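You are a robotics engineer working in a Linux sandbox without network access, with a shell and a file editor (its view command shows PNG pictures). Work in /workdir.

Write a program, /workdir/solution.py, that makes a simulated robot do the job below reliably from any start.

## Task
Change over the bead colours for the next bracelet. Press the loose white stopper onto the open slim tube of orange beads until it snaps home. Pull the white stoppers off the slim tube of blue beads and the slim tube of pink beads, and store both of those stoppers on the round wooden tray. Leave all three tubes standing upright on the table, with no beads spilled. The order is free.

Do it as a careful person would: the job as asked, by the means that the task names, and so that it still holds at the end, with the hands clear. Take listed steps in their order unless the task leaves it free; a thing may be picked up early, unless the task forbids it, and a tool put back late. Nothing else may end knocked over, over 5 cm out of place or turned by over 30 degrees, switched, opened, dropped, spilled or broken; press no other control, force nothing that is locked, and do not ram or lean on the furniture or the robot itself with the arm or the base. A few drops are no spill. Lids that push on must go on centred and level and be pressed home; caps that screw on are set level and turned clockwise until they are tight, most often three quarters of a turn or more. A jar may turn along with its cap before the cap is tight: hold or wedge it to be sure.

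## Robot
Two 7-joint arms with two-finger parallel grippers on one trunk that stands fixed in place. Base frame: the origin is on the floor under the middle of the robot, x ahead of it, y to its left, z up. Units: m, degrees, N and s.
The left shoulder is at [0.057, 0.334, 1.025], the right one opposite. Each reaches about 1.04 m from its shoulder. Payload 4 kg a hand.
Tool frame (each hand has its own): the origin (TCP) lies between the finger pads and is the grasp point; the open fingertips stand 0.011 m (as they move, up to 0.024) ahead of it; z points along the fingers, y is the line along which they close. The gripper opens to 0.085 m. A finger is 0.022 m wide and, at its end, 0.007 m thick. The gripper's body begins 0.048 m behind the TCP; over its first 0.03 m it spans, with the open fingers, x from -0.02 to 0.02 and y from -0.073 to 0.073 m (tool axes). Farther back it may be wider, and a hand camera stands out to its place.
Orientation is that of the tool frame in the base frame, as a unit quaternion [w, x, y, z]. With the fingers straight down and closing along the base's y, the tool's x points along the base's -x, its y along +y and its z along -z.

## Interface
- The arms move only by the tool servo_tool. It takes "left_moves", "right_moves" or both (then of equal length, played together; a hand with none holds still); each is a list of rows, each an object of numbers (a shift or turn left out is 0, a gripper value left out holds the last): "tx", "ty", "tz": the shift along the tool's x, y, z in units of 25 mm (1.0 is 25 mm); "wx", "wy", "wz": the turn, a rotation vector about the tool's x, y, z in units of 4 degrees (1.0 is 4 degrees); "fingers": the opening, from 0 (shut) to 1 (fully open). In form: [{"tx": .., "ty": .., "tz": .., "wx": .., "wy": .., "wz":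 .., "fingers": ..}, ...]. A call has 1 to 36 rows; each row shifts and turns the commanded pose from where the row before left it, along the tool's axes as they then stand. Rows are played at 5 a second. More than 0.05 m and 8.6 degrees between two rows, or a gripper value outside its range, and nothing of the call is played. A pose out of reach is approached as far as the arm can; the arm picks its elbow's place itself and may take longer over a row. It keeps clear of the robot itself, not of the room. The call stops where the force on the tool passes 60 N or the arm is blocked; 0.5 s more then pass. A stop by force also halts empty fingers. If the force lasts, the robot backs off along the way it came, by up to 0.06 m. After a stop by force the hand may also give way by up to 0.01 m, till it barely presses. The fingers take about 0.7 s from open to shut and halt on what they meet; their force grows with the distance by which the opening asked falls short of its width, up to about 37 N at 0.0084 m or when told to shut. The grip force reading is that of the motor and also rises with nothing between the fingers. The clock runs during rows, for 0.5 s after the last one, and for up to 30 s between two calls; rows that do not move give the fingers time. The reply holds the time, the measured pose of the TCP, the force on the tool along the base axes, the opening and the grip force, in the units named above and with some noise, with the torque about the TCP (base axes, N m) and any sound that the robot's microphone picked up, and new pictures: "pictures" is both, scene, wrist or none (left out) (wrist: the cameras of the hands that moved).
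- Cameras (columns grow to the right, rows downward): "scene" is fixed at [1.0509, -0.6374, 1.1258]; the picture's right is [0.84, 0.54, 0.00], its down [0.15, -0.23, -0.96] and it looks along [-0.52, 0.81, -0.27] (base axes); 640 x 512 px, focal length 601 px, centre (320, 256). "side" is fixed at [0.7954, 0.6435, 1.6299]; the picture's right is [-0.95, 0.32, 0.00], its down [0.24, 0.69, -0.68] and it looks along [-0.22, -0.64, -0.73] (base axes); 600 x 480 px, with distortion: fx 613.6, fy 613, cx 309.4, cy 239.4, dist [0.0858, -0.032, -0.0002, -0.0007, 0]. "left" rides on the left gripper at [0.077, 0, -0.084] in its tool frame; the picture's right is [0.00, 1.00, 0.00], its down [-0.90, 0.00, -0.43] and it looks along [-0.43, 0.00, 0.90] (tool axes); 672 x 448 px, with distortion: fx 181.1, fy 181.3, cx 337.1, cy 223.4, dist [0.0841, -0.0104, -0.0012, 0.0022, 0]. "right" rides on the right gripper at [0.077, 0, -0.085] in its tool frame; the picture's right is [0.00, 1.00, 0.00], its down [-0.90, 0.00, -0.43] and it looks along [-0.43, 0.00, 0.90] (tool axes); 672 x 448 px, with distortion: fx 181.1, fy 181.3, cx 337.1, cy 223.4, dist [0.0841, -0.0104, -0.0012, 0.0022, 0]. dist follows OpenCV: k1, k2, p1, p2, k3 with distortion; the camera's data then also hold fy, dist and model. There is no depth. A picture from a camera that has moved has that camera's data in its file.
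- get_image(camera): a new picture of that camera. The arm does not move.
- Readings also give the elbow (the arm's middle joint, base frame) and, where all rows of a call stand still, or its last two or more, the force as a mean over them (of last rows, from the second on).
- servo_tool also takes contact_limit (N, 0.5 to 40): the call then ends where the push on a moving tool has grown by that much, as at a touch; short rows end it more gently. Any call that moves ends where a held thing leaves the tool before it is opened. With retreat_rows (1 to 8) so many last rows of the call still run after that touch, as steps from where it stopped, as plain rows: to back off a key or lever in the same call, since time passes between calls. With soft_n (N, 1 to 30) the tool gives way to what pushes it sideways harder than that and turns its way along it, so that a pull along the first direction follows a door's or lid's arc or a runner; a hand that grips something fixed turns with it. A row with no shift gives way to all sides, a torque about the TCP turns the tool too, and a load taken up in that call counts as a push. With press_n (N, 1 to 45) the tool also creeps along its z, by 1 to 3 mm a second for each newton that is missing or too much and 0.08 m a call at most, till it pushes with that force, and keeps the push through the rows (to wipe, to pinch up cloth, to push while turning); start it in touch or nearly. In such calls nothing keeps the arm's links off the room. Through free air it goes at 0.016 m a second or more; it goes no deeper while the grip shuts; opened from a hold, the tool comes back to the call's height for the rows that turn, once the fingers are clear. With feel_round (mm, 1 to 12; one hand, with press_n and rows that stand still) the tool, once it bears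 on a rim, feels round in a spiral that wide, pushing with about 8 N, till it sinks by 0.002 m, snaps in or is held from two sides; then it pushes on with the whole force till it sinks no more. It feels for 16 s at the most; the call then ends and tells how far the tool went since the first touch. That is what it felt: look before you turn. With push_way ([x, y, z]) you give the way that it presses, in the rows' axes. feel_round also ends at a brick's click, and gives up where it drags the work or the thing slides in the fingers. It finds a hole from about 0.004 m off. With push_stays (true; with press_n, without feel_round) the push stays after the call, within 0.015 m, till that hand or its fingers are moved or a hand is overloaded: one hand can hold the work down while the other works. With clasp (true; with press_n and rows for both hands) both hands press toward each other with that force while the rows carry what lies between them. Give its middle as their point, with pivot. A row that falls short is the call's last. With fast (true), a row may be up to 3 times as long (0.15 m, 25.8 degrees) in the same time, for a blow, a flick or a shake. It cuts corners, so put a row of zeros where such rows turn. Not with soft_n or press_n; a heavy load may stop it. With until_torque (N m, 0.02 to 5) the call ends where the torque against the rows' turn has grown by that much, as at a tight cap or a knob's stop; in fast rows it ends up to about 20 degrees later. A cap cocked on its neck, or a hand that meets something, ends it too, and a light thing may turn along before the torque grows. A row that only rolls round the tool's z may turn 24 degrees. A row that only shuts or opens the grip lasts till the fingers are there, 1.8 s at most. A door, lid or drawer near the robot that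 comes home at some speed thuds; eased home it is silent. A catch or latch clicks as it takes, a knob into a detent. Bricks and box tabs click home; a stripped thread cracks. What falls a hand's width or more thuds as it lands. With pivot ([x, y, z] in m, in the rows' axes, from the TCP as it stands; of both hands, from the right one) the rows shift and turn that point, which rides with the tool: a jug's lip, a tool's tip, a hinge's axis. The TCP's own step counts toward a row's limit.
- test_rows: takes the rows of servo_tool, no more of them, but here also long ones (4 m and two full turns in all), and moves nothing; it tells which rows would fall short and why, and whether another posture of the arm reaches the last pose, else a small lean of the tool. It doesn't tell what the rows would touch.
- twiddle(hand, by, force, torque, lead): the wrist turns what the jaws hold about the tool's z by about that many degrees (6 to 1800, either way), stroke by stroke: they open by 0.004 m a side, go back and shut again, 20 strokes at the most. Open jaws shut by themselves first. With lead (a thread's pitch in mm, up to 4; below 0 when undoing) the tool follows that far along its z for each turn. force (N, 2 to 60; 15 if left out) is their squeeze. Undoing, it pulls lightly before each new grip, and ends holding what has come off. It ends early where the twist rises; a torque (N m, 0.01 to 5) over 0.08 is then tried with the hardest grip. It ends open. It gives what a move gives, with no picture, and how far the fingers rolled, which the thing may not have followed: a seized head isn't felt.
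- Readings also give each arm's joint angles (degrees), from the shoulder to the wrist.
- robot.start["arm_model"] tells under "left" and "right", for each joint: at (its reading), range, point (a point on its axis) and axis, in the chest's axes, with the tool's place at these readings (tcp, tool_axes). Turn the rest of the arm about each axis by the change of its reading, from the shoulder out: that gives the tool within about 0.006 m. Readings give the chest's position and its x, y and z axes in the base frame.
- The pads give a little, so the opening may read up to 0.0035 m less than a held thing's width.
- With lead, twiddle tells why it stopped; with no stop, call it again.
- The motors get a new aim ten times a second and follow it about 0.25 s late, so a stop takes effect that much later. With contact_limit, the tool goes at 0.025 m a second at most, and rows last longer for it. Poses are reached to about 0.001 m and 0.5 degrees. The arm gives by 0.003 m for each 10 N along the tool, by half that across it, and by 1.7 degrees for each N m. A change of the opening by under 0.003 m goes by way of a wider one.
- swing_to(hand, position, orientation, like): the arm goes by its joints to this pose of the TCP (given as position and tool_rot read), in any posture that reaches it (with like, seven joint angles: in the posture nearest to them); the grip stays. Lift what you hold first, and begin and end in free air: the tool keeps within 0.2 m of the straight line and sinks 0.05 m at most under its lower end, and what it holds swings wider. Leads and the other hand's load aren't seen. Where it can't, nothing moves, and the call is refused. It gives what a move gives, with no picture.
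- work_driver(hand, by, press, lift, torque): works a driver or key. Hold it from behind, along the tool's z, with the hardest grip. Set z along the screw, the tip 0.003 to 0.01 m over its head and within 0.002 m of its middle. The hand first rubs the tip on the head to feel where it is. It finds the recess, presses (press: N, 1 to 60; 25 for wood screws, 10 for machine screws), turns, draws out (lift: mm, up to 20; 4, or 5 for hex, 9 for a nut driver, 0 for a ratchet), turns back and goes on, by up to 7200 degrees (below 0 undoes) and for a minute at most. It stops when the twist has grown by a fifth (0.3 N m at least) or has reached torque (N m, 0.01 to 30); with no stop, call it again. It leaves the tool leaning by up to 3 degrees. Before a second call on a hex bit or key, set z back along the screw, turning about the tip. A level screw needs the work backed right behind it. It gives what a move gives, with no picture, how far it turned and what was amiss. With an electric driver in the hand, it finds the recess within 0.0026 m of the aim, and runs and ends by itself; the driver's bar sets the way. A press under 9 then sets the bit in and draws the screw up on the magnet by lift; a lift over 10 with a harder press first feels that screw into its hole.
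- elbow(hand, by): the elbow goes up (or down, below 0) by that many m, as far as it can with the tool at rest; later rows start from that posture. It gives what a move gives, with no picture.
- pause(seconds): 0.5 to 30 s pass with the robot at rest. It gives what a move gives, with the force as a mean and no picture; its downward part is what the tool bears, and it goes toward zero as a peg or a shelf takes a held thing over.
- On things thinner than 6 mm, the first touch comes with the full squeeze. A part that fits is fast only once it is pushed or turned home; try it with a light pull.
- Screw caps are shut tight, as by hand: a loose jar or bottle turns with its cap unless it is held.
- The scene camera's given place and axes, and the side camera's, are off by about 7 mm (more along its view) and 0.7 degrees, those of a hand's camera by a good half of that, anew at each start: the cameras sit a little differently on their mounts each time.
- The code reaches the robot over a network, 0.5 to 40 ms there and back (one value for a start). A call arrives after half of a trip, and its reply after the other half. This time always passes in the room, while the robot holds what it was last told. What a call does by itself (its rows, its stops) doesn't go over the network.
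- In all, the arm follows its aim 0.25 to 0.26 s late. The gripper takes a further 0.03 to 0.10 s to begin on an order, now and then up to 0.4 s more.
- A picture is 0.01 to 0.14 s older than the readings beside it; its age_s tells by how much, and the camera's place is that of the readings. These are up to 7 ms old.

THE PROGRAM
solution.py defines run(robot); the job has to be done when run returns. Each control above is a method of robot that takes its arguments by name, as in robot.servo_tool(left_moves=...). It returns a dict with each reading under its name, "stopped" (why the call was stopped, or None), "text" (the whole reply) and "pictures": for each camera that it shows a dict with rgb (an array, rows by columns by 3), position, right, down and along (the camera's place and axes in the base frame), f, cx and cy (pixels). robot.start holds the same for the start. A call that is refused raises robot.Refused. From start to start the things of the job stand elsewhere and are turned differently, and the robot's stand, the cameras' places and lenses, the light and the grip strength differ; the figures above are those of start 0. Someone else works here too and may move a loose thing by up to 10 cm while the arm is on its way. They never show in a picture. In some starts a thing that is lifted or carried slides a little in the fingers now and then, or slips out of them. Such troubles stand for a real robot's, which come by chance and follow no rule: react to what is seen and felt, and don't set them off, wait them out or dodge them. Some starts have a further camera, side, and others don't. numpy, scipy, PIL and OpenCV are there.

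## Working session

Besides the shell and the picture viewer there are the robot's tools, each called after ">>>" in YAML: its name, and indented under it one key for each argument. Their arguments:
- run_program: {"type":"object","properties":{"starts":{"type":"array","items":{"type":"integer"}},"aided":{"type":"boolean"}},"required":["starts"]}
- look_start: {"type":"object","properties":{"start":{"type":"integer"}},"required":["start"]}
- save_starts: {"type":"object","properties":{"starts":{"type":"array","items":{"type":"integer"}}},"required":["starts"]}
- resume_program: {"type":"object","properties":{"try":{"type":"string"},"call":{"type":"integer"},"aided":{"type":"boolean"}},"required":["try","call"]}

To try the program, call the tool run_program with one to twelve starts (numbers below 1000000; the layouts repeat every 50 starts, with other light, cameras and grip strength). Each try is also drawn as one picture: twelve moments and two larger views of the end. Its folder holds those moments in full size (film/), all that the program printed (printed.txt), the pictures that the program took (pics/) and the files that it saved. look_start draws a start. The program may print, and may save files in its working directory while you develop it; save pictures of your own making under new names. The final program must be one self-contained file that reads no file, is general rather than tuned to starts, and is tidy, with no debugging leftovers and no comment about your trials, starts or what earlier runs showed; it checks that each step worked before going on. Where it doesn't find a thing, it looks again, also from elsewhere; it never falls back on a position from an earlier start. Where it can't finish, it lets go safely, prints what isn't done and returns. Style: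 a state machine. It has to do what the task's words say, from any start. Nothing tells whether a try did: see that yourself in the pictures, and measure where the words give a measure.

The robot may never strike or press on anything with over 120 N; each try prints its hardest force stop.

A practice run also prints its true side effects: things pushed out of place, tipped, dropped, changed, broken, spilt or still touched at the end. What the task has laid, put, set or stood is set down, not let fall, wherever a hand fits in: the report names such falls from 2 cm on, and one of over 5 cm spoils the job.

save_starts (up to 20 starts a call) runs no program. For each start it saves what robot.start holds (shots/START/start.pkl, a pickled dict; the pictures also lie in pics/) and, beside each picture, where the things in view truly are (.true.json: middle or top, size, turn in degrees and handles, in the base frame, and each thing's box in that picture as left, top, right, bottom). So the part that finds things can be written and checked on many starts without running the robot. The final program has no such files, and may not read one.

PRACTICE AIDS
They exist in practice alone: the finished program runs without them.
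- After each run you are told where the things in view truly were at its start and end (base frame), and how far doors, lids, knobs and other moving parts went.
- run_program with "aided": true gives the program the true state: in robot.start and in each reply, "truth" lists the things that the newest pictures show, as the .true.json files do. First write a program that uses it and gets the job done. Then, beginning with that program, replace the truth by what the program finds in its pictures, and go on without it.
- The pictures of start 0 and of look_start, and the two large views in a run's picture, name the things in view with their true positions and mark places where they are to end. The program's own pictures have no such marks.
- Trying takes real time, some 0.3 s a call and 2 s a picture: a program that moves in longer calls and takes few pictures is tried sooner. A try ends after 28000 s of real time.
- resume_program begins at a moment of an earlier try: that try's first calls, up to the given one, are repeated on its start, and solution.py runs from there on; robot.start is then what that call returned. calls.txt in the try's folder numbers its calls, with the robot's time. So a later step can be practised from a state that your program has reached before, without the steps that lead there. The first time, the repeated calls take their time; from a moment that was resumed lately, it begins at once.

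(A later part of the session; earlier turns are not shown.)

```bash
cd /workdir/dev; cat p1_geometry.py p2_plan.py
```

```text
"""Change over the bead colours: stopper the orange tube, open the blue and the pink one.

The right hand holds a tube low down while the left presses or pulls its stopper.
Everything is found in the pictures of the two hand cameras. The state machine is the class Job.

A pose is (x, y, z, heading, lean): the TCP's place, the compass direction of the
fingers and their angle from straight down, with the hand camera on the upper side.
A lane is the way in to a pose: hovering above everything, just short of it, and there.
"""
import copy
import itertools
import math
from collections import namedtuple
from enum import Enum, auto
from functools import lru_cache

import cv2
import numpy as np
from numpy.lib.stride_tricks import sliding_window_view
from scipy import ndimage
from scipy.optimize import minimize
from scipy.spatial import cKDTree
from scipy.spatial.transform import Rotation

# ------------------------------------------------------------------ sizes (m, degrees, N)

TABLE = 0.760
TUBE_R, TUBE_H = 0.0095, 0.080
HEAD_R, HEAD_H, PLUG_R, PLUG_H = 0.010, 0.009, 0.0055, 0.005
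TRAY_R, TRAY_RIM, TRAY_FLOOR = 0.070, 0.012, 0.004
MOUTH = TABLE + TUBE_H
COLOURS = ("orange", "blue", "pink")

HANDS = UPPER, HOLDER = "left", "right"
OTHER = {"left": "right", "right": "left"}
SIDE = {"left": 1.0, "right": -1.0}
SHOULDER = {hand: np.array([0.058, 0.334 * SIDE[hand], 1.025]) for hand in HANDS}
WRIST_BACK, ARM_SPAN = 0.3095, 0.727
FULL_OPENING, HOLD_OPENING, PINCH_OPENING, RELEASE_OPENING = 0.085, 0.046, 0.038, 0.029
LEAST_WIDTH = 0.011  # fingers that shut further hold no stopper
HOVER_Z = 0.94
UP = np.array([0.0, 0.0, 1.0])


# ------------------------------------------------------------------ poses and paths

def unit(heading):
    """Level unit vector of a heading."""
    a = np.radians(heading)
    return np.stack([np.cos(a), np.sin(a), np.zeros_like(a)], -1)


def wrapped(angle):
    return (angle + 180) % 360 - 180


def at_height(xy, z):
    return np.concatenate([xy, np.full((*xy.shape[:-1], 1), z)], -1)


def grid_round(centre, reach, step):
    """The points of a square grid that lie within reach of a centre."""
    line = np.arange(-reach, reach + step / 2, step)
    offsets = np.stack(np.meshgrid(line, line), -1).reshape(-1, 2)
    return centre + offsets[np.linalg.norm(offsets, axis=1) <= reach]


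def axes(pose):
    """Tool axes (as columns) of one pose or of an array of poses."""
    ahead, lean = unit(pose[..., 3]), np.radians(pose[..., 4])[..., None]
    x = ahead * np.cos(lean) + UP * np.sin(lean)
    z = ahead * np.sin(lean) - UP * np.cos(lean)
    return np.stack([x, np.cross(z, x), z], -1)


def shifted(pose, by):
    return pose + np.append(by, [0.0, 0.0])


def pose_with(tool_point, place, heading, lean):
    """The pose that puts a point of the tool frame at a place."""
    pose = np.array([*place, heading, lean], float)
    return shifted(pose, -axes(pose) @ tool_point)


def hold_pose(xy, heading, lean):
    """The pads round the lower half of a tube."""
    return pose_with([0.0, 0.0, 0.013], [*xy, TABLE + 0.035], heading, lean)


def pinch_pose(xy, z, heading, lean):
    """The pads on either side of a stopper, with their lowest corners at height z."""
    pose = pose_with([-0.006, 0.0, 0.0185], [*xy, z], heading, lean)
    pose[2] = z + 0.024 * math.cos(math.radians(lean)) + 0.011 * abs(math.sin(math.radians(lean)))
    return pose


def lane(pose, back, up=0.0, farther=0.0):
    near = shifted(pose, up * UP - back * axes(pose)[:, 2])
    hover = shifted(near, (HOVER_Z - near[2]) * UP - farther * unit(pose[3]))
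    return np.array([hover, near, pose])


def hold_lane(xy, heading, lean):
    return lane(hold_pose(xy, heading, lean), back=0.04, farther=0.05)


def pinch_lane(xy, z, heading, lean):
    return lane(pinch_pose(xy, z, heading, lean), back=0.0, up=0.025)


def steps(way, stride, turn=7.0):
    """The poses along a way, after its first, at most a stride and a turn apart."""
    poses = []
    for a, b in zip(way[:-1], way[1:]):
        count = max(np.linalg.norm(b[:3] - a[:3]) / stride, np.linalg.norm(b[3:] - a[3:]) / turn, 1)
        poses.extend(np.linspace(a, b, math.ceil(count) + 1)[1:])
    return np.array(poses)


def padded(poses, before, total):
    """The same poses, standing still before and after, so many in all."""
    return poses[np.clip(np.arange(total) - before, 0, len(poses) - 1)]


def mirrored(*pose):
    """A pose for the left hand, and its mirror image for the right."""
    return {hand: np.array(pose) * [1, SIDE[hand], 1, SIDE[hand], 1] for hand in HANDS}


OUTLOOKS = [mirrored(0.47, 0.24, 0.97, -42.0, 48.0), mirrored(0.56, 0.32, 0.99, -20.0, 45.0),
            mirrored(0.52, 0.40, 0.98, -62.0, 48.0), mirrored(0.68, 0.17, 0.98, -35.0, 40.0)]
ASIDE = mirrored(0.46, 0.45, 0.99, -30.0, 42.0)  # where a hand waits while the other works


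# ------------------------------------------------------------------ the shape of hand and arm

def fingertip(opening):
    """How far the fingertips stand ahead of the TCP."""
    return math.sqrt(0.0575 ** 2 - (opening / 2 - 0.0057) ** 2) - 0.033


def hand_boxes(opening):
    """Low and high corners, in the tool frame, of the boxes that make up a hand."""
    half, tip = opening / 2, fingertip(opening)
    boxes = np.array([  # x from, x to, half width, z from, z to
        (-0.017, 0.017, max(0.066, half + 0.031), -0.095, tip - 0.040),  # linkage
        (-0.011, 0.011, half + 0.0075, tip - 0.0375, tip),               # pads
        (-0.008, 0.008, half + 0.014, tip - 0.045, tip - 0.005),         # fingers
        (-0.053, -0.030, 0.020, -0.120, -0.070),                         # plug box
        (0.060, 0.097, 0.014, -0.112, -0.076),                           # camera
        (0.035, 0.070, 0.007, -0.125, -0.095),                           # its bracket
        (0.030, 0.077, 0.047, -0.162, -0.128)])                          # sensor bar
    return boxes[:, [0, 2, 3]] * [1, -1, 1], boxes[:, [1, 2, 4]]


def wrist_of(poses):
    return poses[..., :3] - WRIST_BACK * axes(poses)[..., 2]


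def spare_reach(hand, poses):
    """How much farther out (or in) the arm could bring its wrist."""
    span = np.linalg.norm(wrist_of(poses) - SHOULDER[hand], axis=-1)
    return np.minimum(ARM_SPAN - span, span - 0.25)


def bowed_steps(hand, way, stride):
    """The steps along a way, bent forward where the wrist would pass too near the shoulder."""
    poses = []
    for a, b in zip(way[:-1], way[1:]):
        legs = [steps([a, shifted((a + b) / 2, [bow, 0.0, 0.0]), b], stride) for bow in (0.0, 0.06, 0.12, 0.18)]
        poses.extend(max(legs, key=lambda leg: min(spare_reach(hand, leg).min(), 0.02)))
    return np.array(poses)


def rod_distance(points, a, b):
    along = (b - a)[..., None, :]
    offset = points - a[..., None, :]
    share = np.clip((offset * along).sum(-1) / (along ** 2).sum(-1), 0, 1)
    return np.linalg.norm(offset - share[..., None] * along, axis=-1)


def distance_to_arm(hand, poses, opening, points):
    """Distance of each point from the hand and forearm, for each pose."""
    turn = axes(poses)
    local = (points - poses[:, None, :3]) @ turn
    low, high = hand_boxes(opening)
    out = np.maximum(low - local[:, :, None], local[:, :, None] - high)
    knuckle = np.array([opening / 2 + 0.030, fingertip(opening) - 0.046])
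    normal = np.array([knuckle[1] + 0.064, 0.066 - knuckle[0]])
    slope = (np.abs(local[..., 1]) - knuckle[0]) * normal[0] + (local[..., 2] - knuckle[1]) * normal[1]
    out[:, :, 0, 1] = np.maximum(out[:, :, 0, 1], slope / np.linalg.norm(normal))
    boxes = np.linalg.norm(np.maximum(out, 0), axis=-1) + np.minimum(out.max(-1), 0)
    wrist = wrist_of(poses)
    body = rod_distance(points, poses[:, :3] - 0.125 * turn[..., 2], wrist) - 0.039
    forearm = rod_distance(points, wrist, SHOULDER[hand][None]) - 0.050
    return np.minimum(boxes.min(-1), np.minimum(body, forearm))


def clearance(hand, poses, opening, balls):
    """For each pose, the least gap to a set of balls (x, y, z, radius)."""
    if not len(balls):
        return np.ones(len(poses))
    return (distance_to_arm(hand, poses, opening, balls[None, :, :3]) - balls[:, 3]).min(-1)


def gap_between_arms(poses):
    """The least gap between the two arms while they pass through their poses together."""
    low, high = hand_boxes(HOLD_OPENING)
    shares = np.array(list(itertools.product((0, 1), (0, 0.5, 1), (0, 1))))
    corners = (low[1:, None] + shares * (high - low)[1:, None]).reshape(-1, 3)
    linkage = [(0, side * y, z) for side in (-1, 1) for y, z in ((0.042, -0.03), (0.056, -0.065))]
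    body = [(0, 0, -z) for z in np.linspace(0.125, WRIST_BACK, 6)]
    local = np.vstack([corners, linkage, body])
    radii = np.concatenate([np.zeros(len(corners)), [0.014] * len(linkage), [0.043] * len(body)])
    gaps = []
    for hand in HANDS:
        points = poses[hand][:, None, :3] + local @ axes(poses[hand]).transpose(0, 2, 1)
        gaps.append((distance_to_arm(OTHER[hand], poses[OTHER[hand]], HOLD_OPENING, points) - radii).min())
    return min(gaps)


# ------------------------------------------------------------------ what stands on the table

def ring(centre, radius, z, ball, count):
    """Balls round a level circle."""
    places = np.append(centre, z) + radius * unit(np.linspace(0, 360, count, endpoint=False))
    return np.column_stack([places, np.full(count, ball)])


def stopper_ball(xy, floor=TABLE):
    return np.array([[*xy, floor + 0.006, 0.011]])


def idle_arm(hand):
    """Balls that cover the hand and wrist that wait aside while this hand works."""
    pose = ASIDE[OTHER[hand]]
    return np.column_stack([np.linspace(pose[:3], wrist_of(pose), 5), np.full(5, 0.11)])


class Scene:
    """Where the things were last seen, and at which poses a hand has had no luck."""

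    def __init__(self):
        self.tubes = {}
        self.loose = self.tray = self.vase = None
        self.on_tray = None  # covered cells of the tray's floor
        self.covered = None  # tree of the cells that are not bare table
        self.edge = None     # x of the table's near edge
        self.failed = {hand: [] for hand in HANDS}

    def with_tube(self, colour, xy):
        scene = copy.copy(self)
        scene.tubes = {**self.tubes, colour: xy}
        return scene

    def obstacles(self, *but):
        """Balls that cover the tubes, the loose stopper and the vase with its needles."""
        balls = [np.zeros((0, 4))]
        for colour, xy in self.tubes.items():
            if colour not in but:
                balls.append([[*xy, TABLE + height, 0.011] for height in np.linspace(0.01, 0.081, 6)])
        if self.loose is not None and "loose" not in but:
            balls.append(stopper_ball(self.loose))
        if self.vase is not None:
            body = ((0.022, 0.019), (0.046, 0.012), (0.060, 0.012), (0.074, 0.016))
            balls.append([[*self.vase, TABLE + height, radius] for height, radius in body])
            for height in (0.090, 0.108, 0.126):
                balls.append(ring(self.vase, (height - 0.04) / 3, TABLE + height, 0.006, 10))
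        return np.vstack(balls)

    def rim(self):
        """Balls that cover the tray's rim."""
        if self.tray is None:
            return np.zeros((0, 4))
        return ring(self.tray, TRAY_R - 0.0025, TABLE + TRAY_RIM - 0.003, 0.003, 60)

    def free_round(self, places, *but):
        """How far the table is bare round each place."""
        return np.minimum(self.covered.query(places)[0], gap_on_plan(places, self.obstacles(*but)))

    def margins(self, hand, lanes, opening, balls):
        """The least gap along each lane; -1 where part of it is out of reach or it has failed before."""
        lanes = np.reshape(lanes, (-1, 3, 5))
        down = np.linspace(lanes[:, 0], lanes[:, 1], 7, axis=1)
        inward = np.linspace(lanes[:, 1], lanes[:, 2], 4, axis=1)[:, 1:]
        poses = np.concatenate([down, inward], axis=1)
        reach = spare_reach(hand, poses).min(1)
        for pose in self.failed[hand]:
            reach[(np.abs(lanes[:, 2] - pose) < [0.02, 0.02, 0.02, 12, 20]).all(1)] = -1
        margins = np.full(len(lanes), -1.0)
        for chunk in np.array_split(np.flatnonzero(reach > 0), 1 + len(lanes) // 50):
            if len(chunk):
                gaps = clearance(hand, poses[chunk].reshape(-1, 5), opening, balls).reshape(len(chunk), -1)
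                margins[chunk] = np.minimum(gaps.min(1), ENOUGH + 0.003 + reach[chunk])
        return margins


def gap_on_plan(places, balls):
    """For each place, the least gap to a set of balls as seen from above."""
    return (np.linalg.norm(places[:, None] - balls[:, :2], axis=-1) - balls[:, 3]).min(1, initial=1.0)


# ------------------------------------------------------------------ choosing the ways in

LEAST_ROOM, SCANT, ENOUGH, AMPLE = 0.004, 0.006, 0.011, 0.028  # room round a hand
HOLD_LEANS, PINCH_LEANS = (62.0, 66.0, 70.0), (55.0, 45.0)
LOW_GRIP, HIGH_TOUCH = 0.002, 0.018  # pad corners over the floor: to pinch a stopper, and to reach over a rim
DEEP_GRIP = 0.007                    # pad corners under a tube's mouth, to pinch its stopper

Stance = namedtuple("Stance", "hold pinch")              # (heading, lean) of the holding and of the upper hand
Grasp = namedtuple("Grasp", "hand heading pick put z")   # with the leans for picking up and for putting down
Shift = namedtuple("Shift", "colour hand hold goal")


def headings(hand, step=10.0):
    """Headings that suit an arm: from a little outward to well inward."""
    return -SIDE[hand] * np.arange(-40.0, 101.0, step)


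def stance_lanes(stance, xy):
    return {UPPER: pinch_lane(xy, MOUTH - DEEP_GRIP, *stance.pinch), HOLDER: hold_lane(xy, *stance.hold)}


@lru_cache(maxsize=None)
def stance_gap(spread, hold_lean, pinch_lean):
    """The least gap between the two hands at a tube, with that angle between their headings."""
    lanes = stance_lanes(Stance((spread / 2, hold_lean), (-spread / 2, pinch_lean)), (0.6, 0.0))
    upper = steps(lanes[UPPER], 0.02)
    return gap_between_arms({UPPER: upper, HOLDER: padded(lanes[HOLDER][2:], 0, len(upper))})


def best_stance(scene, colour, leans=PINCH_LEANS):
    """The stance with the most room round a tube, and that room."""
    xy, balls = scene.tubes[colour], scene.obstacles(colour, "loose" if colour == "orange" else None)
    holds = list(itertools.product(headings(HOLDER), HOLD_LEANS))
    pinches = list(itertools.product(headings(UPPER), leans))
    hold_rooms = scene.margins(HOLDER, [hold_lane(xy, *hold) for hold in holds], HOLD_OPENING, balls)
    pinch_lanes = [pinch_lane(xy, MOUTH - DEEP_GRIP, *pinch) for pinch in pinches]
    pinch_rooms = scene.margins(UPPER, pinch_lanes, PINCH_OPENING, balls)
    best, best_room, best_score = None, -1.0, -1.0
    for (hold, hold_room), (pinch, pinch_room) in itertools.product(zip(holds, hold_rooms), zip(pinches, pinch_rooms)):
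        spread = hold[0] - pinch[0]
        if min(hold_room, pinch_room) > 0 and 100 <= spread <= 170:
            gap = stance_gap(spread, hold[1], pinch[1])
            room = min(hold_room, pinch_room, 3 * gap - 0.010)
            strain = abs(spread - 130) + max(abs(hold[0]), abs(pinch[0]))
            score = min(room, 0.020) + 0.1 * (min(hold_room, 0.05) + min(pinch_room, 0.05)) - 0.00003 * strain
            if score > best_score:
                best, best_room, best_score = Stance(hold, pinch), room, score
    return best, best_room


def tube_lookout(xy):
    """A hand, and a pose from which its camera sees the top of a tube well."""
    def ease(option):
        hand, pose = option
        return min(spare_reach(hand, pose), 0.05) - 0.0002 * abs(pose[3] + 50 * SIDE[hand]) + 0.01 * SIDE[hand] * xy[1]

    return max(((hand, hold_lane(xy, heading, 66.0)[0]) for hand in HANDS for heading in headings(hand)), key=ease)


def plain_grasps(hands, leans, height):
    return [Grasp(hand, heading, lean, lean, TABLE + height)
            for hand in hands for heading in headings(hand) for lean in leans]


def turning_grasps(tilt, bearing, lean_pairs):
    """Grasps that raise a fallen stopper's top by a change of lean."""
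    grasps = []
    for hand, (high, low) in itertools.product(HANDS, lean_pairs):
        for toward_top, leans in ((180.0, (high, low)), (0.0, (low, high))):
            options = headings(hand) if tilt == 180 else wrapped(bearing + toward_top + np.array([0, -10, 10]))
            grasps += [Grasp(hand, heading, *leans, TABLE + LOW_GRIP)
                       for heading in options if -40 <= -SIDE[hand] * heading <= 100]
    return grasps


def grasp_lanes(grasp, xy):
    """The lane to a stopper at the larger of a grasp's leans, and on from just above it to the smaller."""
    low, high = (pinch_lane(xy, grasp.z, grasp.heading, lean) for lean in sorted([grasp.pick, grasp.put]))
    return high, np.array([high[1], *low[1:]])


def best_grasp(scene, xy, grasps, bearing=None):
    """The grasp with the most room round a stopper, in line with a fallen one's bearing if it can, and that room."""
    best, best_room, best_score = None, -1.0, -2.0
    for hand in HANDS:
        own = [grasp for grasp in grasps if grasp.hand == hand]
        balls = np.vstack([scene.obstacles("loose"), scene.rim(), idle_arm(hand)])
        rooms = scene.margins(hand, [grasp_lanes(grasp, xy) for grasp in own], PINCH_OPENING, balls)
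        for grasp, room in zip(own, rooms.reshape(-1, 2).min(1)):
            strain = abs(grasp.heading + 50 * SIDE[hand]) + abs(grasp.pick - 55)
            if bearing is not None:
                strain += 400 * abs(math.sin(math.radians(grasp.heading - bearing)))
            score = min(room, AMPLE) + min(room, ENOUGH) - 0.00003 * strain
            if score > best_score:
                best, best_room, best_score = grasp, room, score
    return best, best_room


def best_drag(scene, xy):
    """The short way along the table that brings a stopper farthest into the open."""
    def openness(way):
        path = xy + np.linspace(0.25, 1, 4)[:, None] * way
        return np.minimum(scene.free_round(path, "loose"), gap_on_plan(path, scene.rim())).sum()

    return max(0.035 * unit(np.arange(0.0, 360.0, 15.0))[:, :2], key=openness)


def best_resting_lane(scene, hand, lean):
    """The lane for laying a stopper on an open part of the table, or None."""
    middle = np.array([scene.edge + 0.1, 0.03])
    spots = grid_round(middle, 0.3, 0.02)
    free = scene.free_round(spots)
    for spot in spots[np.argsort(0.15 * np.linalg.norm(spots - middle, axis=1) - np.minimum(free, 0.09))[:30]]:
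        grasp, room = best_grasp(scene, spot, plain_grasps([hand], [lean], LOW_GRIP))
        if room >= ENOUGH and scene.free_round(spot[None])[0] > 0.03:
            return grasp_lanes(grasp, spot)[0]
    return None


def best_tray_lane(scene, more_to_come):
    """The lane to a free spot of the tray, and its room. With another stopper to come, it leaves that one room."""
    low = np.column_stack([at_height(scene.on_tray, TABLE + 0.013), np.full(len(scene.on_tray), 0.004)])
    low, tall = np.vstack([low, scene.rim()]), scene.obstacles()
    spots = grid_round(scene.tray, 0.048, 0.006)
    free = gap_on_plan(spots, np.vstack([low, tall[tall[:, 2] < TABLE + 0.03]])) - HEAD_R
    lanes, rooms, balls = [], [], []
    for spot, around in zip(spots[free > 0.002], free[free > 0.002]):
        poses = np.array([pinch_pose(spot, TABLE + TRAY_FLOOR + LOW_GRIP, *option)
                          for option in itertools.product(headings(UPPER, 7.0), (45.0, 52.0, 59.0))])
        poses = poses[spare_reach(UPPER, poses) > 0]
        if not len(poses):
            continue
        room = np.minimum(clearance(UPPER, poses, RELEASE_OPENING, tall),
                          2 * clearance(UPPER, poses, RELEASE_OPENING, low) + 0.006)
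        order = np.argsort(-room)[:6]
        options = [lane(pose, back, 0.025) for pose in poses[order] for back in (0.0, 0.05)]
        room = np.minimum(np.repeat(room[order], 2), scene.margins(UPPER, options, RELEASE_OPENING, tall))
        lanes.append(options[room.argmax()])
        rooms.append(min(room.max(), around + 0.006))
        balls.append(stopper_ball(spot, TABLE + TRAY_FLOOR)[0])
    lanes, rooms, balls = np.array(lanes), np.array(rooms), np.array(balls)
    if not len(lanes):
        return None, -1.0
    second = rooms
    if more_to_come:
        past = distance_to_arm(UPPER, lanes[:, 2], RELEASE_OPENING, balls[None, :, :3]) - balls[:, 3]
        apart = np.linalg.norm(balls[:, None, :2] - balls[:, :2], axis=-1) - 2 * HEAD_R
        second = np.minimum(np.minimum(2 * past + 0.006, apart), rooms[:, None]).max(0)
    best = (np.minimum(rooms, second) + 0.1 * (rooms + second) + (rooms >= LEAST_ROOM)).argmax()
    return lanes[best], rooms[best]


def best_shift(scene, room_in, needed):
    """The shortest shift of one tube that gives the needed room, by a measure of the scene; or None."""
    for distance in (0.025, 0.045, 0.075, 0.11):
        best, best_room = None, needed
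        for colour, way in itertools.product(scene.tubes, unit(np.arange(0.0, 360.0, 30.0))[:, :2]):
            path = scene.tubes[colour] + np.linspace(0, distance, 5)[:, None] * way
            free = scene.free_round(path, colour)
            if free[1:].min() < min(free[0], 0.022) or free[-1] < 0.028:
                continue
            gained = room_in(scene.with_tube(colour, path[-1]))
            for hand in HANDS if gained > best_room else ():
                holds = list(itertools.product(headings(hand), HOLD_LEANS[::2]))
                lanes = [hold_lane(xy, *hold) for hold in holds for xy in path]
                balls = np.vstack([scene.obstacles(colour), idle_arm(hand)])
                rooms = scene.margins(hand, lanes, HOLD_OPENING, balls).reshape(-1, 5).min(1)
                if min(rooms.max(), gained) > best_room:
                    strain = np.abs(np.array(holds)[:, 0] + 40 * SIDE[hand])
                    hold = holds[(np.minimum(rooms, AMPLE) - 0.00003 * strain).argmax()]
                    best, best_room = Shift(colour, hand, hold, path[-1]), min(rooms.max(), gained)
        if best:
            return best
    return None
```

```bash
cd /workdir/dev; cat p3_rig.py
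```

```text
# ------------------------------------------------------------------ driving the arms

class Setback(Exception):
    """A step did not go as planned."""


POSTURE = [-30.0, 35.0, -40.0, 110.0, 0.0, 0.0, 0.0]  # joint angles with the elbow up and the wrist unwound
POSTURE_ROLL = 35.0                                   # the last joint's angle in that posture at the first outlook
FAST, STEADY, SLOW, GENTLE, CREEP = 0.040, 0.022, 0.008, 0.004, 0.0015  # strides of one row
ROW_KEYS = ("tx", "ty", "tz", "wx", "wy", "wz")
MOST_ROWS = 36


class Rig:
    """The two arms, with the pose that each was last told to take."""

    def __init__(self, robot):
        self.robot = robot
        self.reading = dict(robot.start)
        self.sounds = ""
        self.aim, self.pose = {}, {}
        self.edge = 0.0  # x of the table's near edge, once it is known
        for hand in HANDS:
            self.adopt(hand)

    def note(self, reply):
        """Keep a call's readings and what was heard; the reason is returned if it was cut short."""
        self.reading.update(reply)
        self.sounds += " ".join(line for line in reply["text"].splitlines() if line.startswith("heard"))
        return reply["stopped"]

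    def measured(self, hand):
        w, x, y, z = self.reading[f"{hand}_tool_rot"]
        return np.array(self.reading[f"{hand}_position"]), Rotation.from_quat([x, y, z, w]).as_matrix()

    def width(self, hand):
        return self.reading[f"{hand}_width"]

    def force(self, hand):
        return np.linalg.norm(self.reading[f"{hand}_force"])

    def loaded(self, hand):
        return self.width(hand) < 0.023

    def kept_over_table(self, hand, pose):
        """A pose, moved forward if need be so that what the hand holds is well over the table."""
        return shifted(pose, [max(self.edge + 0.1 - pose[0], 0.0) * self.loaded(hand), 0.0, 0.0])

    def adopt(self, hand):
        """Go on from where the hand really is."""
        position, turn = self.aim[hand] = self.measured(hand)
        heading = math.degrees(math.atan2(turn[0, 1], -turn[1, 1]))
        lean = math.degrees(math.atan2(turn[2, 0], -turn[2, 2]))
        self.pose[hand] = np.array([*position, heading, lean])

    def settle(self, hand, pose):
        self.pose[hand], self.aim[hand] = pose, (pose[:3], axes(pose))

    def rows(self, hand, poses):
        position, turn = self.aim[hand]
        rows = []
        for pose in poses:
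            shift = turn.T @ (pose[:3] - position) / 0.025
            spin = np.degrees(Rotation.from_matrix(turn.T @ axes(pose)).as_rotvec()) / 4
            rows.append(dict(zip(ROW_KEYS, map(float, [*shift, *spin]))))
            position, turn = pose[:3], axes(pose)
        return rows

    def straighten(self, hand):
        """Take out a roll that a knock has left in a hand, if it is too large to go along with the next step."""
        row = self.rows(hand, [self.pose[hand]])[0]
        turn = math.hypot(*row.values())
        if turn > 0.35:
            count = math.ceil(turn / 2)
            rows = [{key: value / count for key, value in row.items()}] * count
            self.note(self.robot.servo_tool(**{f"{hand}_moves": rows}))
            self.settle(hand, self.pose[hand])

    def play(self, paths, openings=None, **options):
        """Play the hands' poses together; the reason is returned if that was cut short."""
        total = max(map(len, paths.values()))
        for hand in paths:
            self.straighten(hand)
        for first in range(0, total, MOST_ROWS):
            parts = {hand: padded(poses, 0, total)[first:first + MOST_ROWS] for hand, poses in paths.items()}
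            moves = {f"{hand}_moves": self.rows(hand, part) for hand, part in parts.items()}
            for hand, opening in (openings or {}).items():
                moves[f"{hand}_moves"][0]["fingers"] = opening / FULL_OPENING
            stopped = self.note(self.robot.servo_tool(**moves, **options))
            for hand, part in parts.items():
                self.settle(hand, part[-1])
                if stopped or "press_n" in options:
                    self.adopt(hand)
            if stopped:
                return stopped
        return None

    def follow(self, paths, openings=None):
        """Play the hands' poses and make sure that they got there."""
        for tolerance in (0.003, 0.003, 0.008):
            stopped = self.play(paths, openings)
            if stopped:
                raise Setback(stopped)
            goals = {hand: poses[-1] for hand, poses in paths.items()
                     if np.linalg.norm(self.measured(hand)[0] - poses[-1, :3]) > tolerance}
            if not goals:
                return
            for hand in goals:
                self.adopt(hand)
            paths, openings = {hand: steps([self.pose[hand], goal], SLOW) for hand, goal in goals.items()}, None
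        raise Setback("an arm fell short")

    def move(self, ways, stride):
        """Take each hand through its poses in straight lines."""
        self.follow({hand: steps([self.pose[hand], *way], stride) for hand, way in ways.items()})

    def feel_toward(self, hand, pose, stride, limit):
        """Go to a pose, but stop at a touch; the reason is returned if it stopped."""
        return self.play({hand: steps([self.pose[hand], pose], stride)}, contact_limit=limit)

    def push_down(self, hand, force, along=(0.0, 0.0), **options):
        """Press straight down, standing still or moving a level way."""
        pose = self.pose[hand]
        poses = steps([pose, shifted(pose, [*along, 0.0])], GENTLE)
        self.play({hand: padded(poses, 0, max(len(poses), 6))},
                  press_n=force, push_way=(axes(pose).T @ -UP).tolist(), **options)

    def grip(self, hand, *openings):
        """Set the fingers to one opening after another; the last width is returned."""
        rows = [{"fingers": opening / FULL_OPENING} for opening in openings]
        if self.note(self.robot.servo_tool(**{f"{hand}_moves": rows})):
            self.adopt(hand)
        return self.width(hand)

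    def swing(self, hand, pose):
        """Bring an arm to a pose by its joints, into the working posture if it can."""
        x, y, z, w = map(float, Rotation.from_matrix(axes(pose)).as_quat())
        goal = {"hand": hand, "position": pose[:3].tolist(), "orientation": [w, x, y, z]}
        for posture in ({"like": POSTURE}, {}):
            try:
                stopped = self.note(self.robot.swing_to(**goal, **posture))
            except self.robot.Refused:
                continue
            if not stopped:
                self.settle(hand, pose)
                return
            self.adopt(hand)

    def routes(self, goals):
        """Paths for both hands to their goals that keep the arms apart: direct ones first, then by way of the sides."""
        strides = {hand: STEADY if self.loaded(hand) else FAST for hand in HANDS}
        vias = {hand: self.kept_over_table(hand, (OUTLOOKS[0] if self.loaded(hand) else ASIDE)[hand]) for hand in HANDS}
        needed = min(0.025, gap_between_arms({hand: self.pose[hand][None] for hand in HANDS}) - 0.005)
        for detour in ([], [HOLDER], [UPPER], HANDS):
            paths = {hand: bowed_steps(hand, [self.pose[hand], *[vias[hand]] * (hand in detour), goal], strides[hand])
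                     for hand, goal in goals.items()}
            if min(spare_reach(hand, paths[hand]).min() for hand in HANDS) < -0.01:
                continue
            for wait, late in itertools.product((0, 4, 8, 16, 32), HANDS):
                total = max(len(paths[late]) + wait, len(paths[OTHER[late]]))
                timed = {hand: padded(np.vstack([self.pose[hand], paths[hand]]), wait * (hand == late), total + 1)[1:]
                         for hand in HANDS}
                if gap_between_arms(timed) > needed:
                    yield timed
                    break

    def out_of_reach(self, paths, ways):
        """The hands that could not take their paths and go through their ways and back with some roll to spare."""
        moves, longest = {}, 2 * max(map(len, ways.values())) - 1
        for hand, way in ways.items():
            kept = np.linspace(0, len(paths[hand]) - 1, 14).round().astype(int)
            poses = np.vstack([paths[hand][kept], padded(np.vstack([way, way[-2::-1]]), 0, longest)])
            moves[f"{hand}_moves"] = self.rows(hand, poses) + [{"wz": 3.0}, {"wz": -6.0}]
        text = self.robot.test_rows(**moves)["text"]
        return [hand for hand in HANDS if f"{hand} hand would fall short" in text]

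    def freshen(self, hand):
        """At the first outlook, swing an empty hand whose wrist has wound up back into the working posture."""
        if abs(self.reading[f"{hand}_joint angles"][-1] - POSTURE_ROLL) > 60 and not self.loaded(hand):
            self.swing(hand, self.pose[hand])

    def unwind(self, hand):
        """Take an arm back to the first outlook, clear of the other, for a fresh beginning."""
        goals = {hand: self.kept_over_table(hand, OUTLOOKS[0][hand]), OTHER[hand]: ASIDE[OTHER[hand]]}
        paths = next(self.routes(goals), None)
        if paths is not None and not self.play(paths):
            self.freshen(hand)

    def go_over(self, ways, openings=None):
        """Bring hands to the tops of their ways and an idle one aside; those that can't do theirs are returned."""
        ways, short = {hand: ways.get(hand, ASIDE[hand][None]) for hand in HANDS}, list(HANDS)
        for may_unwind in (True, False):
            for paths in self.routes({hand: way[0] for hand, way in ways.items()}):
                stuck = self.out_of_reach(paths, ways)
                if not stuck:
                    self.follow(paths, openings)
                    return []
                short = min(short, stuck, key=len)
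            for hand in short * may_unwind:
                self.unwind(hand)
        return short
```

```bash
cd /workdir/dev; sed -n 1,300p m1_job.py
```

```text
# ------------------------------------------------------------------ the state machine

class State(Enum):
    WAKE = auto()      # bring the arms into their working posture
    SURVEY = auto()    # find the tubes and the tray
    CHOOSE = auto()    # decide what the stopper in turn needs next
    SCOUT = auto()     # see where the tray has room
    FIND = auto()      # look for a stopper that lies loose
    INSPECT = auto()   # go to it and see how it lies
    PICK = auto()      # pick it up
    TURN = auto()      # or turn a fallen one toward upright
    DRAG = auto()      # or draw it out from beside something
    LAY_DOWN = auto()  # put it on an open part of the table, to grip it anew
    SHIFT = auto()     # move a tube a little, to make room for the hands
    HOLD = auto()      # take hold of a tube
    PRESS = auto()     # press the stopper home
    PULL = auto()      # pull the stopper off
    STORE = auto()     # set it down on the tray
    WITHDRAW = auto()  # let go of any tube and bring the hands up
    RECOVER = auto()   # the same after a setback, then look at everything again
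    CHECK = auto()     # see that the result holds, with the hands clear
    DONE = auto()


class Where(Enum):
    """Where a tube's stopper is."""
    TABLE = auto()
    HAND = auto()
    TUBE = auto()  # on its tube: still to be pulled off, or to be pressed home
    HOME = auto()


GOALS = {"orange": "the orange tube's stopper is pressed home",
         "blue": "the blue tube's stopper is on the tray",
         "pink": "the pink tube's stopper is on the tray"}
MOST_ROUNDS, MOST_STRIKES = 45, 4  # choices for one stopper; setbacks with no choice in between
MOST_MISSES = 3                    # looks at one place where a stopper seems to be
SURE_SIGHTING, FAINT_SIGHTING = 0.036, 0.018
Berth = namedtuple("Berth", "lane count")                # the way to a free spot of the tray; stoppers already there
Grip = namedtuple("Grip", "hand lean width level head")  # head: where the stopper's head is in the tool frame


class Job:
    """Each state is the method of that name; it returns the next state or raises a Setback."""

    def __init__(self, robot):
        self.rig = Rig(robot)
        self.eyes = Eyes(self.rig)
        self.scene = Scene()
        self.todo = list(COLOURS)
        self.where = {"orange": Where.TABLE, "blue": Where.TUBE, "pink": Where.TUBE}
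        self.rounds = self.strikes = 0
        self.dead_ends = 0      # ways that were out of reach since a stopper was last gripped
        self.lanes = {}         # for each hand that is down: its lane and the opening to leave with
        self.grip = None        # the hold on a stopper, while a hand has one
        self.grasp = self.stance = self.move = self.berth = None
        self.evidence = None    # how well each of RESTS matches the loose stopper
        self.untouched = True   # the loose stopper has not been handled yet
        self.last_place = None  # where the stopper in turn last left a hand
        self.decoys = []        # places where something looked like a moved tube
        self.misses = []        # places where a stopper was expected in vain

    def run(self):
        state = State.WAKE
        while state is not State.DONE:
            try:
                state = getattr(self, state.name.lower())()
            except (Setback, self.rig.robot.Refused) as setback:
                print(f"{state.name}: {setback}")
                self.strikes += 1
                state = State.RECOVER if self.strikes <= MOST_STRIKES else State.DONE
        self.report()

    def report(self):
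        undone = [GOALS[colour] for colour in COLOURS if self.where[colour] is not Where.HOME]
        undone += [f"the {colour} tube is seen standing" for colour in COLOURS if colour not in self.scene.tubes]
        print("Not done: " + "; ".join(undone) if undone else "The job is done.")

    @property
    def colour(self):
        """The tube whose stopper is in turn."""
        return self.todo[0]

    # -------------------------------------------------------------- looking about and deciding

    def wake(self):
        for hand in HANDS:
            self.rig.swing(hand, OUTLOOKS[0][hand])
        return State.SURVEY

    def survey(self):
        scene, middle = self.scene, np.array([0.72, 0.0])
        tubes, tray, vase, overview = {}, None, None, None
        for views in self.outlooks():
            overview = overview or views
            for colour in set(COLOURS) - set(tubes):
                xy, scores = find_tube(views, colour, middle, 0.56)
                unmoved = xy is not None and np.linalg.norm(xy - scene.tubes.get(colour, np.inf)) < 0.015
                if scores.sum() > (0.55 if unmoved else 0.85):
                    tubes[colour] = xy
            xy, score = find_tray(views, middle, 0.5)
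            if tray is None and score > 0.4:
                tray, vase = xy, find_vase(views, xy)
            if len(tubes) == len(COLOURS) and tray is not None:
                break
        scene.tubes, scene.tray, scene.vase, self.berth = tubes, tray, vase, None
        scene.covered, scene.edge = table_map(overview, tubes.values())
        self.rig.edge = scene.edge
        return State.CHOOSE

    def choose(self):
        self.strikes = 0
        if not self.todo:
            return State.CHECK
        scene, colour, where = self.scene, self.colour, self.where[self.colour]
        at_tube = colour == "orange" or where is Where.TUBE
        self.rounds += 1
        if where is Where.HOME:
            return self.next_stopper()
        if self.rounds > MOST_ROUNDS:
            return self.give_up("too many attempts")
        if (at_tube and colour not in scene.tubes) or (colour != "orange" and scene.tray is None):
            return self.give_up("its tube or the tray is nowhere to be seen")
        if where is Where.TABLE and scene.loose is None:
            return State.FIND
        if colour != "orange" and self.berth is None:
            return State.SCOUT
        if where is Where.HAND and (self.grip.hand != UPPER or self.dead_ends > 1 or (at_tube and not self.grip.level)):
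            return State.LAY_DOWN
        if at_tube:
            self.stance, room = best_stance(scene, colour, [self.grip.lean] if self.grip else PINCH_LEANS)
            if self.grip is None and self.plan_shift(lambda then: best_stance(then, colour)[1], ENOUGH, SCANT):
                return State.SHIFT
            if room < SCANT:
                return State.LAY_DOWN if self.grip else self.give_up("no room at its tube")
        if where is Where.TABLE:
            return self.plan_grasp()
        return State.HOLD if at_tube else State.STORE

    def plan_shift(self, room_in, *needs):
        """Whether shifting a tube would give one of the needed rooms, the first if it can."""
        present = room_in(self.scene)
        moves = (best_shift(self.scene, room_in, needed + 0.002) for needed in needs if present < needed)
        self.move = next(filter(None, moves), None)
        return self.move is not None

    def plan_grasp(self):
        """Choose the most useful kind of grasp that there is room for."""
        scene = self.scene
        tilt, bearing = likeliest_rest(self.evidence)
        if self.colour != "orange":
            kinds = [plain_grasps([UPPER], (55.0, 45.0, 25.0), LOW_GRIP)]
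        elif tilt == 0:
            leans = [lean for lean in PINCH_LEANS
                     if lean == self.stance.pinch[1] or best_stance(scene, "orange", [lean])[1] >= ENOUGH]
            kinds = [plain_grasps([UPPER], leans, LOW_GRIP)]
        else:
            full, half = ((60.0, -15.0), (55.0, -20.0)), ((55.0, 8.0), (40.0, -7.0))
            swings = [full] * (tilt > 90) + [half] * (tilt < 180)
            kinds = [turning_grasps(tilt, bearing, leans) for leans in swings]
        anyhow = plain_grasps(HANDS, (55.0, 30.0, 10.0, -10.0), LOW_GRIP)
        for grasps, needed in [*zip(kinds, itertools.repeat(0.008)), (anyhow, LEAST_ROOM)]:
            self.grasp, room = best_grasp(scene, scene.loose, grasps, bearing if 0 < tilt < 180 else None)
            if room >= needed:
                return State.INSPECT
        if self.plan_shift(lambda then: best_grasp(then, scene.loose, anyhow)[1], ENOUGH):
            return State.SHIFT
        self.grasp, room = best_grasp(scene, scene.loose, plain_grasps(HANDS, (45.0, 30.0), HIGH_TOUCH))
        if room >= SCANT:
            return State.INSPECT
        self.misses += [scene.loose] * MOST_MISSES
        return State.FIND

    def next_stopper(self):
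        self.todo.pop(0)
        self.rounds, self.last_place, self.berth = 0, None, None
        self.scene.loose, self.scene.failed = None, {hand: [] for hand in HANDS}
        return State.CHOOSE

    def give_up(self, reason):
        if self.grip and self.rounds <= MOST_ROUNDS + MOST_STRIKES:
            self.rounds = max(self.rounds, MOST_ROUNDS)
            return State.LAY_DOWN
        print(f"Giving up on the {self.colour} tube's stopper: {reason}")
        return State.DONE if self.grip else self.next_stopper()

    def scout(self):
        count = self.look_at_tray()
        way, room = best_tray_lane(self.scene, more_to_come=len(self.todo) > 1)
        if room >= LEAST_ROOM:
            self.berth = Berth(way, count)
            return State.CHOOSE
        if self.grip:
            return State.LAY_DOWN
        if self.plan_shift(lambda then: best_tray_lane(then, more_to_come=False)[1], SCANT):
            return State.SHIFT
        raise Setback("no free spot on the tray")

    def find(self):
        scene, best = self.scene, (FAINT_SIGHTING, None, None)
        for number, views in enumerate(self.outlooks()):
            for xy, strength in stopper_sightings(views, scene):
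                matches = [match_stopper(view, xy, 0.006)[0] for view in views]
                misses = sum(np.linalg.norm(xy - miss) < 0.02 for miss in self.misses)
                likely = self.last_place is not None and np.linalg.norm(xy - self.last_place) < 0.15
                merit = strength * np.max(matches) * 1.5 ** (likely - misses) * (misses < MOST_MISSES)
                if merit > best[0]:
                    best = merit, xy, np.sum(matches, 0)
            if best[0] > SURE_SIGHTING:
                break
            if number == 0 and self.found_off_table():
                return State.CHOOSE
        _, scene.loose, self.evidence = best
        if scene.loose is None:
            return self.give_up("it is nowhere to be seen")
        self.evidence[0] += 0.6 * self.untouched
        return State.CHOOSE

    def found_off_table(self):
        """Whether the stopper in turn has come to rest on its own tube or, where it belongs there, on the tray."""
        if self.colour != "orange" and self.look_at_tray() > self.stored():
            self.where[self.colour] = Where.HOME
        elif self.colour in self.scene.tubes and self.is_stoppered(self.colour):
            self.where[self.colour] = Where.TUBE
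        return self.where[self.colour] is not Where.TABLE

    def check(self):
        self.survey()
        if self.where["orange"] is Where.HOME and "orange" in self.scene.tubes and not self.is_stoppered("orange"):
            self.where["orange"] = Where.TABLE
            self.todo.append("orange")
            return State.CHOOSE
        self.rig.go_over({})
        return State.DONE

    # -------------------------------------------------------------- handling a loose stopper

    def inspect(self):
        scene, hand = self.scene, self.grasp.hand
        tilt, bearing = likeliest_rest(self.evidence)
        self.go_over({hand: np.vstack(grasp_lanes(self.grasp, scene.loose))}, {hand: PINCH_OPENING})
        views = self.eyes.views()
        self.confirm_surroundings(views)
        self.sight_loose(views[hand], 0.014)
        self.descend({hand: (grasp_lanes(self.grasp, scene.loose)[0], PINCH_OPENING)}, "loose")
        self.sight_loose(self.eyes.view(hand), 0.007)
        seen_tilt, seen_bearing = likeliest_rest(self.evidence)
        if self.grasp.z > TABLE + LOW_GRIP:
            return State.DRAG
        if self.colour == "orange" and (seen_tilt != tilt or abs(wrapped(seen_bearing - bearing)) > 12):
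            return State.WITHDRAW
        self.lanes[hand] = grasp_lanes(self.grasp, scene.loose)[0], PINCH_OPENING
        return State.PICK if self.grasp.pick == self.grasp.put else State.TURN

    def sight_loose(self, view, reach):
        """Refine the loose stopper's place and rest from a close view."""
        matches, places = match_stopper(view, self.scene.loose, reach)
        warmth = warm_spots(view, at_height(places[[matches.argmax()]], TABLE + 0.009), [])[0]
        if matches.max() < 0.8 or not warmth > 0.01:
            self.misses.append(self.scene.loose)
            self.scene.loose = None
            raise Setback("no stopper where one was seen")
        self.evidence = self.evidence + matches
        self.scene.loose = places[self.evidence.argmax()]

    def pick(self):
        hand, heading, lean, _, z = self.grasp
        near, there = pinch_lane(self.scene.loose, z, heading, lean)[1:]
        xy, self.scene.loose, self.untouched = self.scene.loose, None, False
        self.rig.move({hand: [near]}, SLOW)
        level = likeliest_rest(self.evidence)[0] == 0 and lean in PINCH_LEANS
        self.pinch(hand, there, np.append(xy, TABLE + rest_height(0)), level)
        self.where[self.colour] = Where.HAND
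        self.rig.move({hand: [near]}, SLOW)
        return State.WITHDRAW

    def turn(self):
        hand, heading, _, lean, z = self.grasp
        near, there = pinch_lane(self.scene.loose, z, heading, lean)[1:]
        self.pick()
        self.rig.move({hand: [near]}, SLOW)
        self.set_down(there, PINCH_OPENING)
        self.rig.move({hand: [near]}, SLOW)
        return State.WITHDRAW

    def drag(self):
        rig, (hand, heading, lean, _, _) = self.rig, self.grasp
        xy, self.scene.loose, self.untouched = self.scene.loose, None, False
        touch = pose_with([-0.011, 0.0, fingertip(0.0)], [*xy, TABLE + 0.006], heading, lean)
        rig.grip(hand, 0.0)
        rig.move({hand: [shifted(touch, 0.024 * UP)]}, SLOW)
        if rig.feel_toward(hand, touch, CREEP, 3.0):
            rig.push_down(hand, 3, along=best_drag(self.scene, xy))
        rig.move({hand: [shifted(rig.pose[hand], 0.025 * UP)]}, SLOW)
        self.last_place = xy
        return State.WITHDRAW

    def lay_down(self):
```

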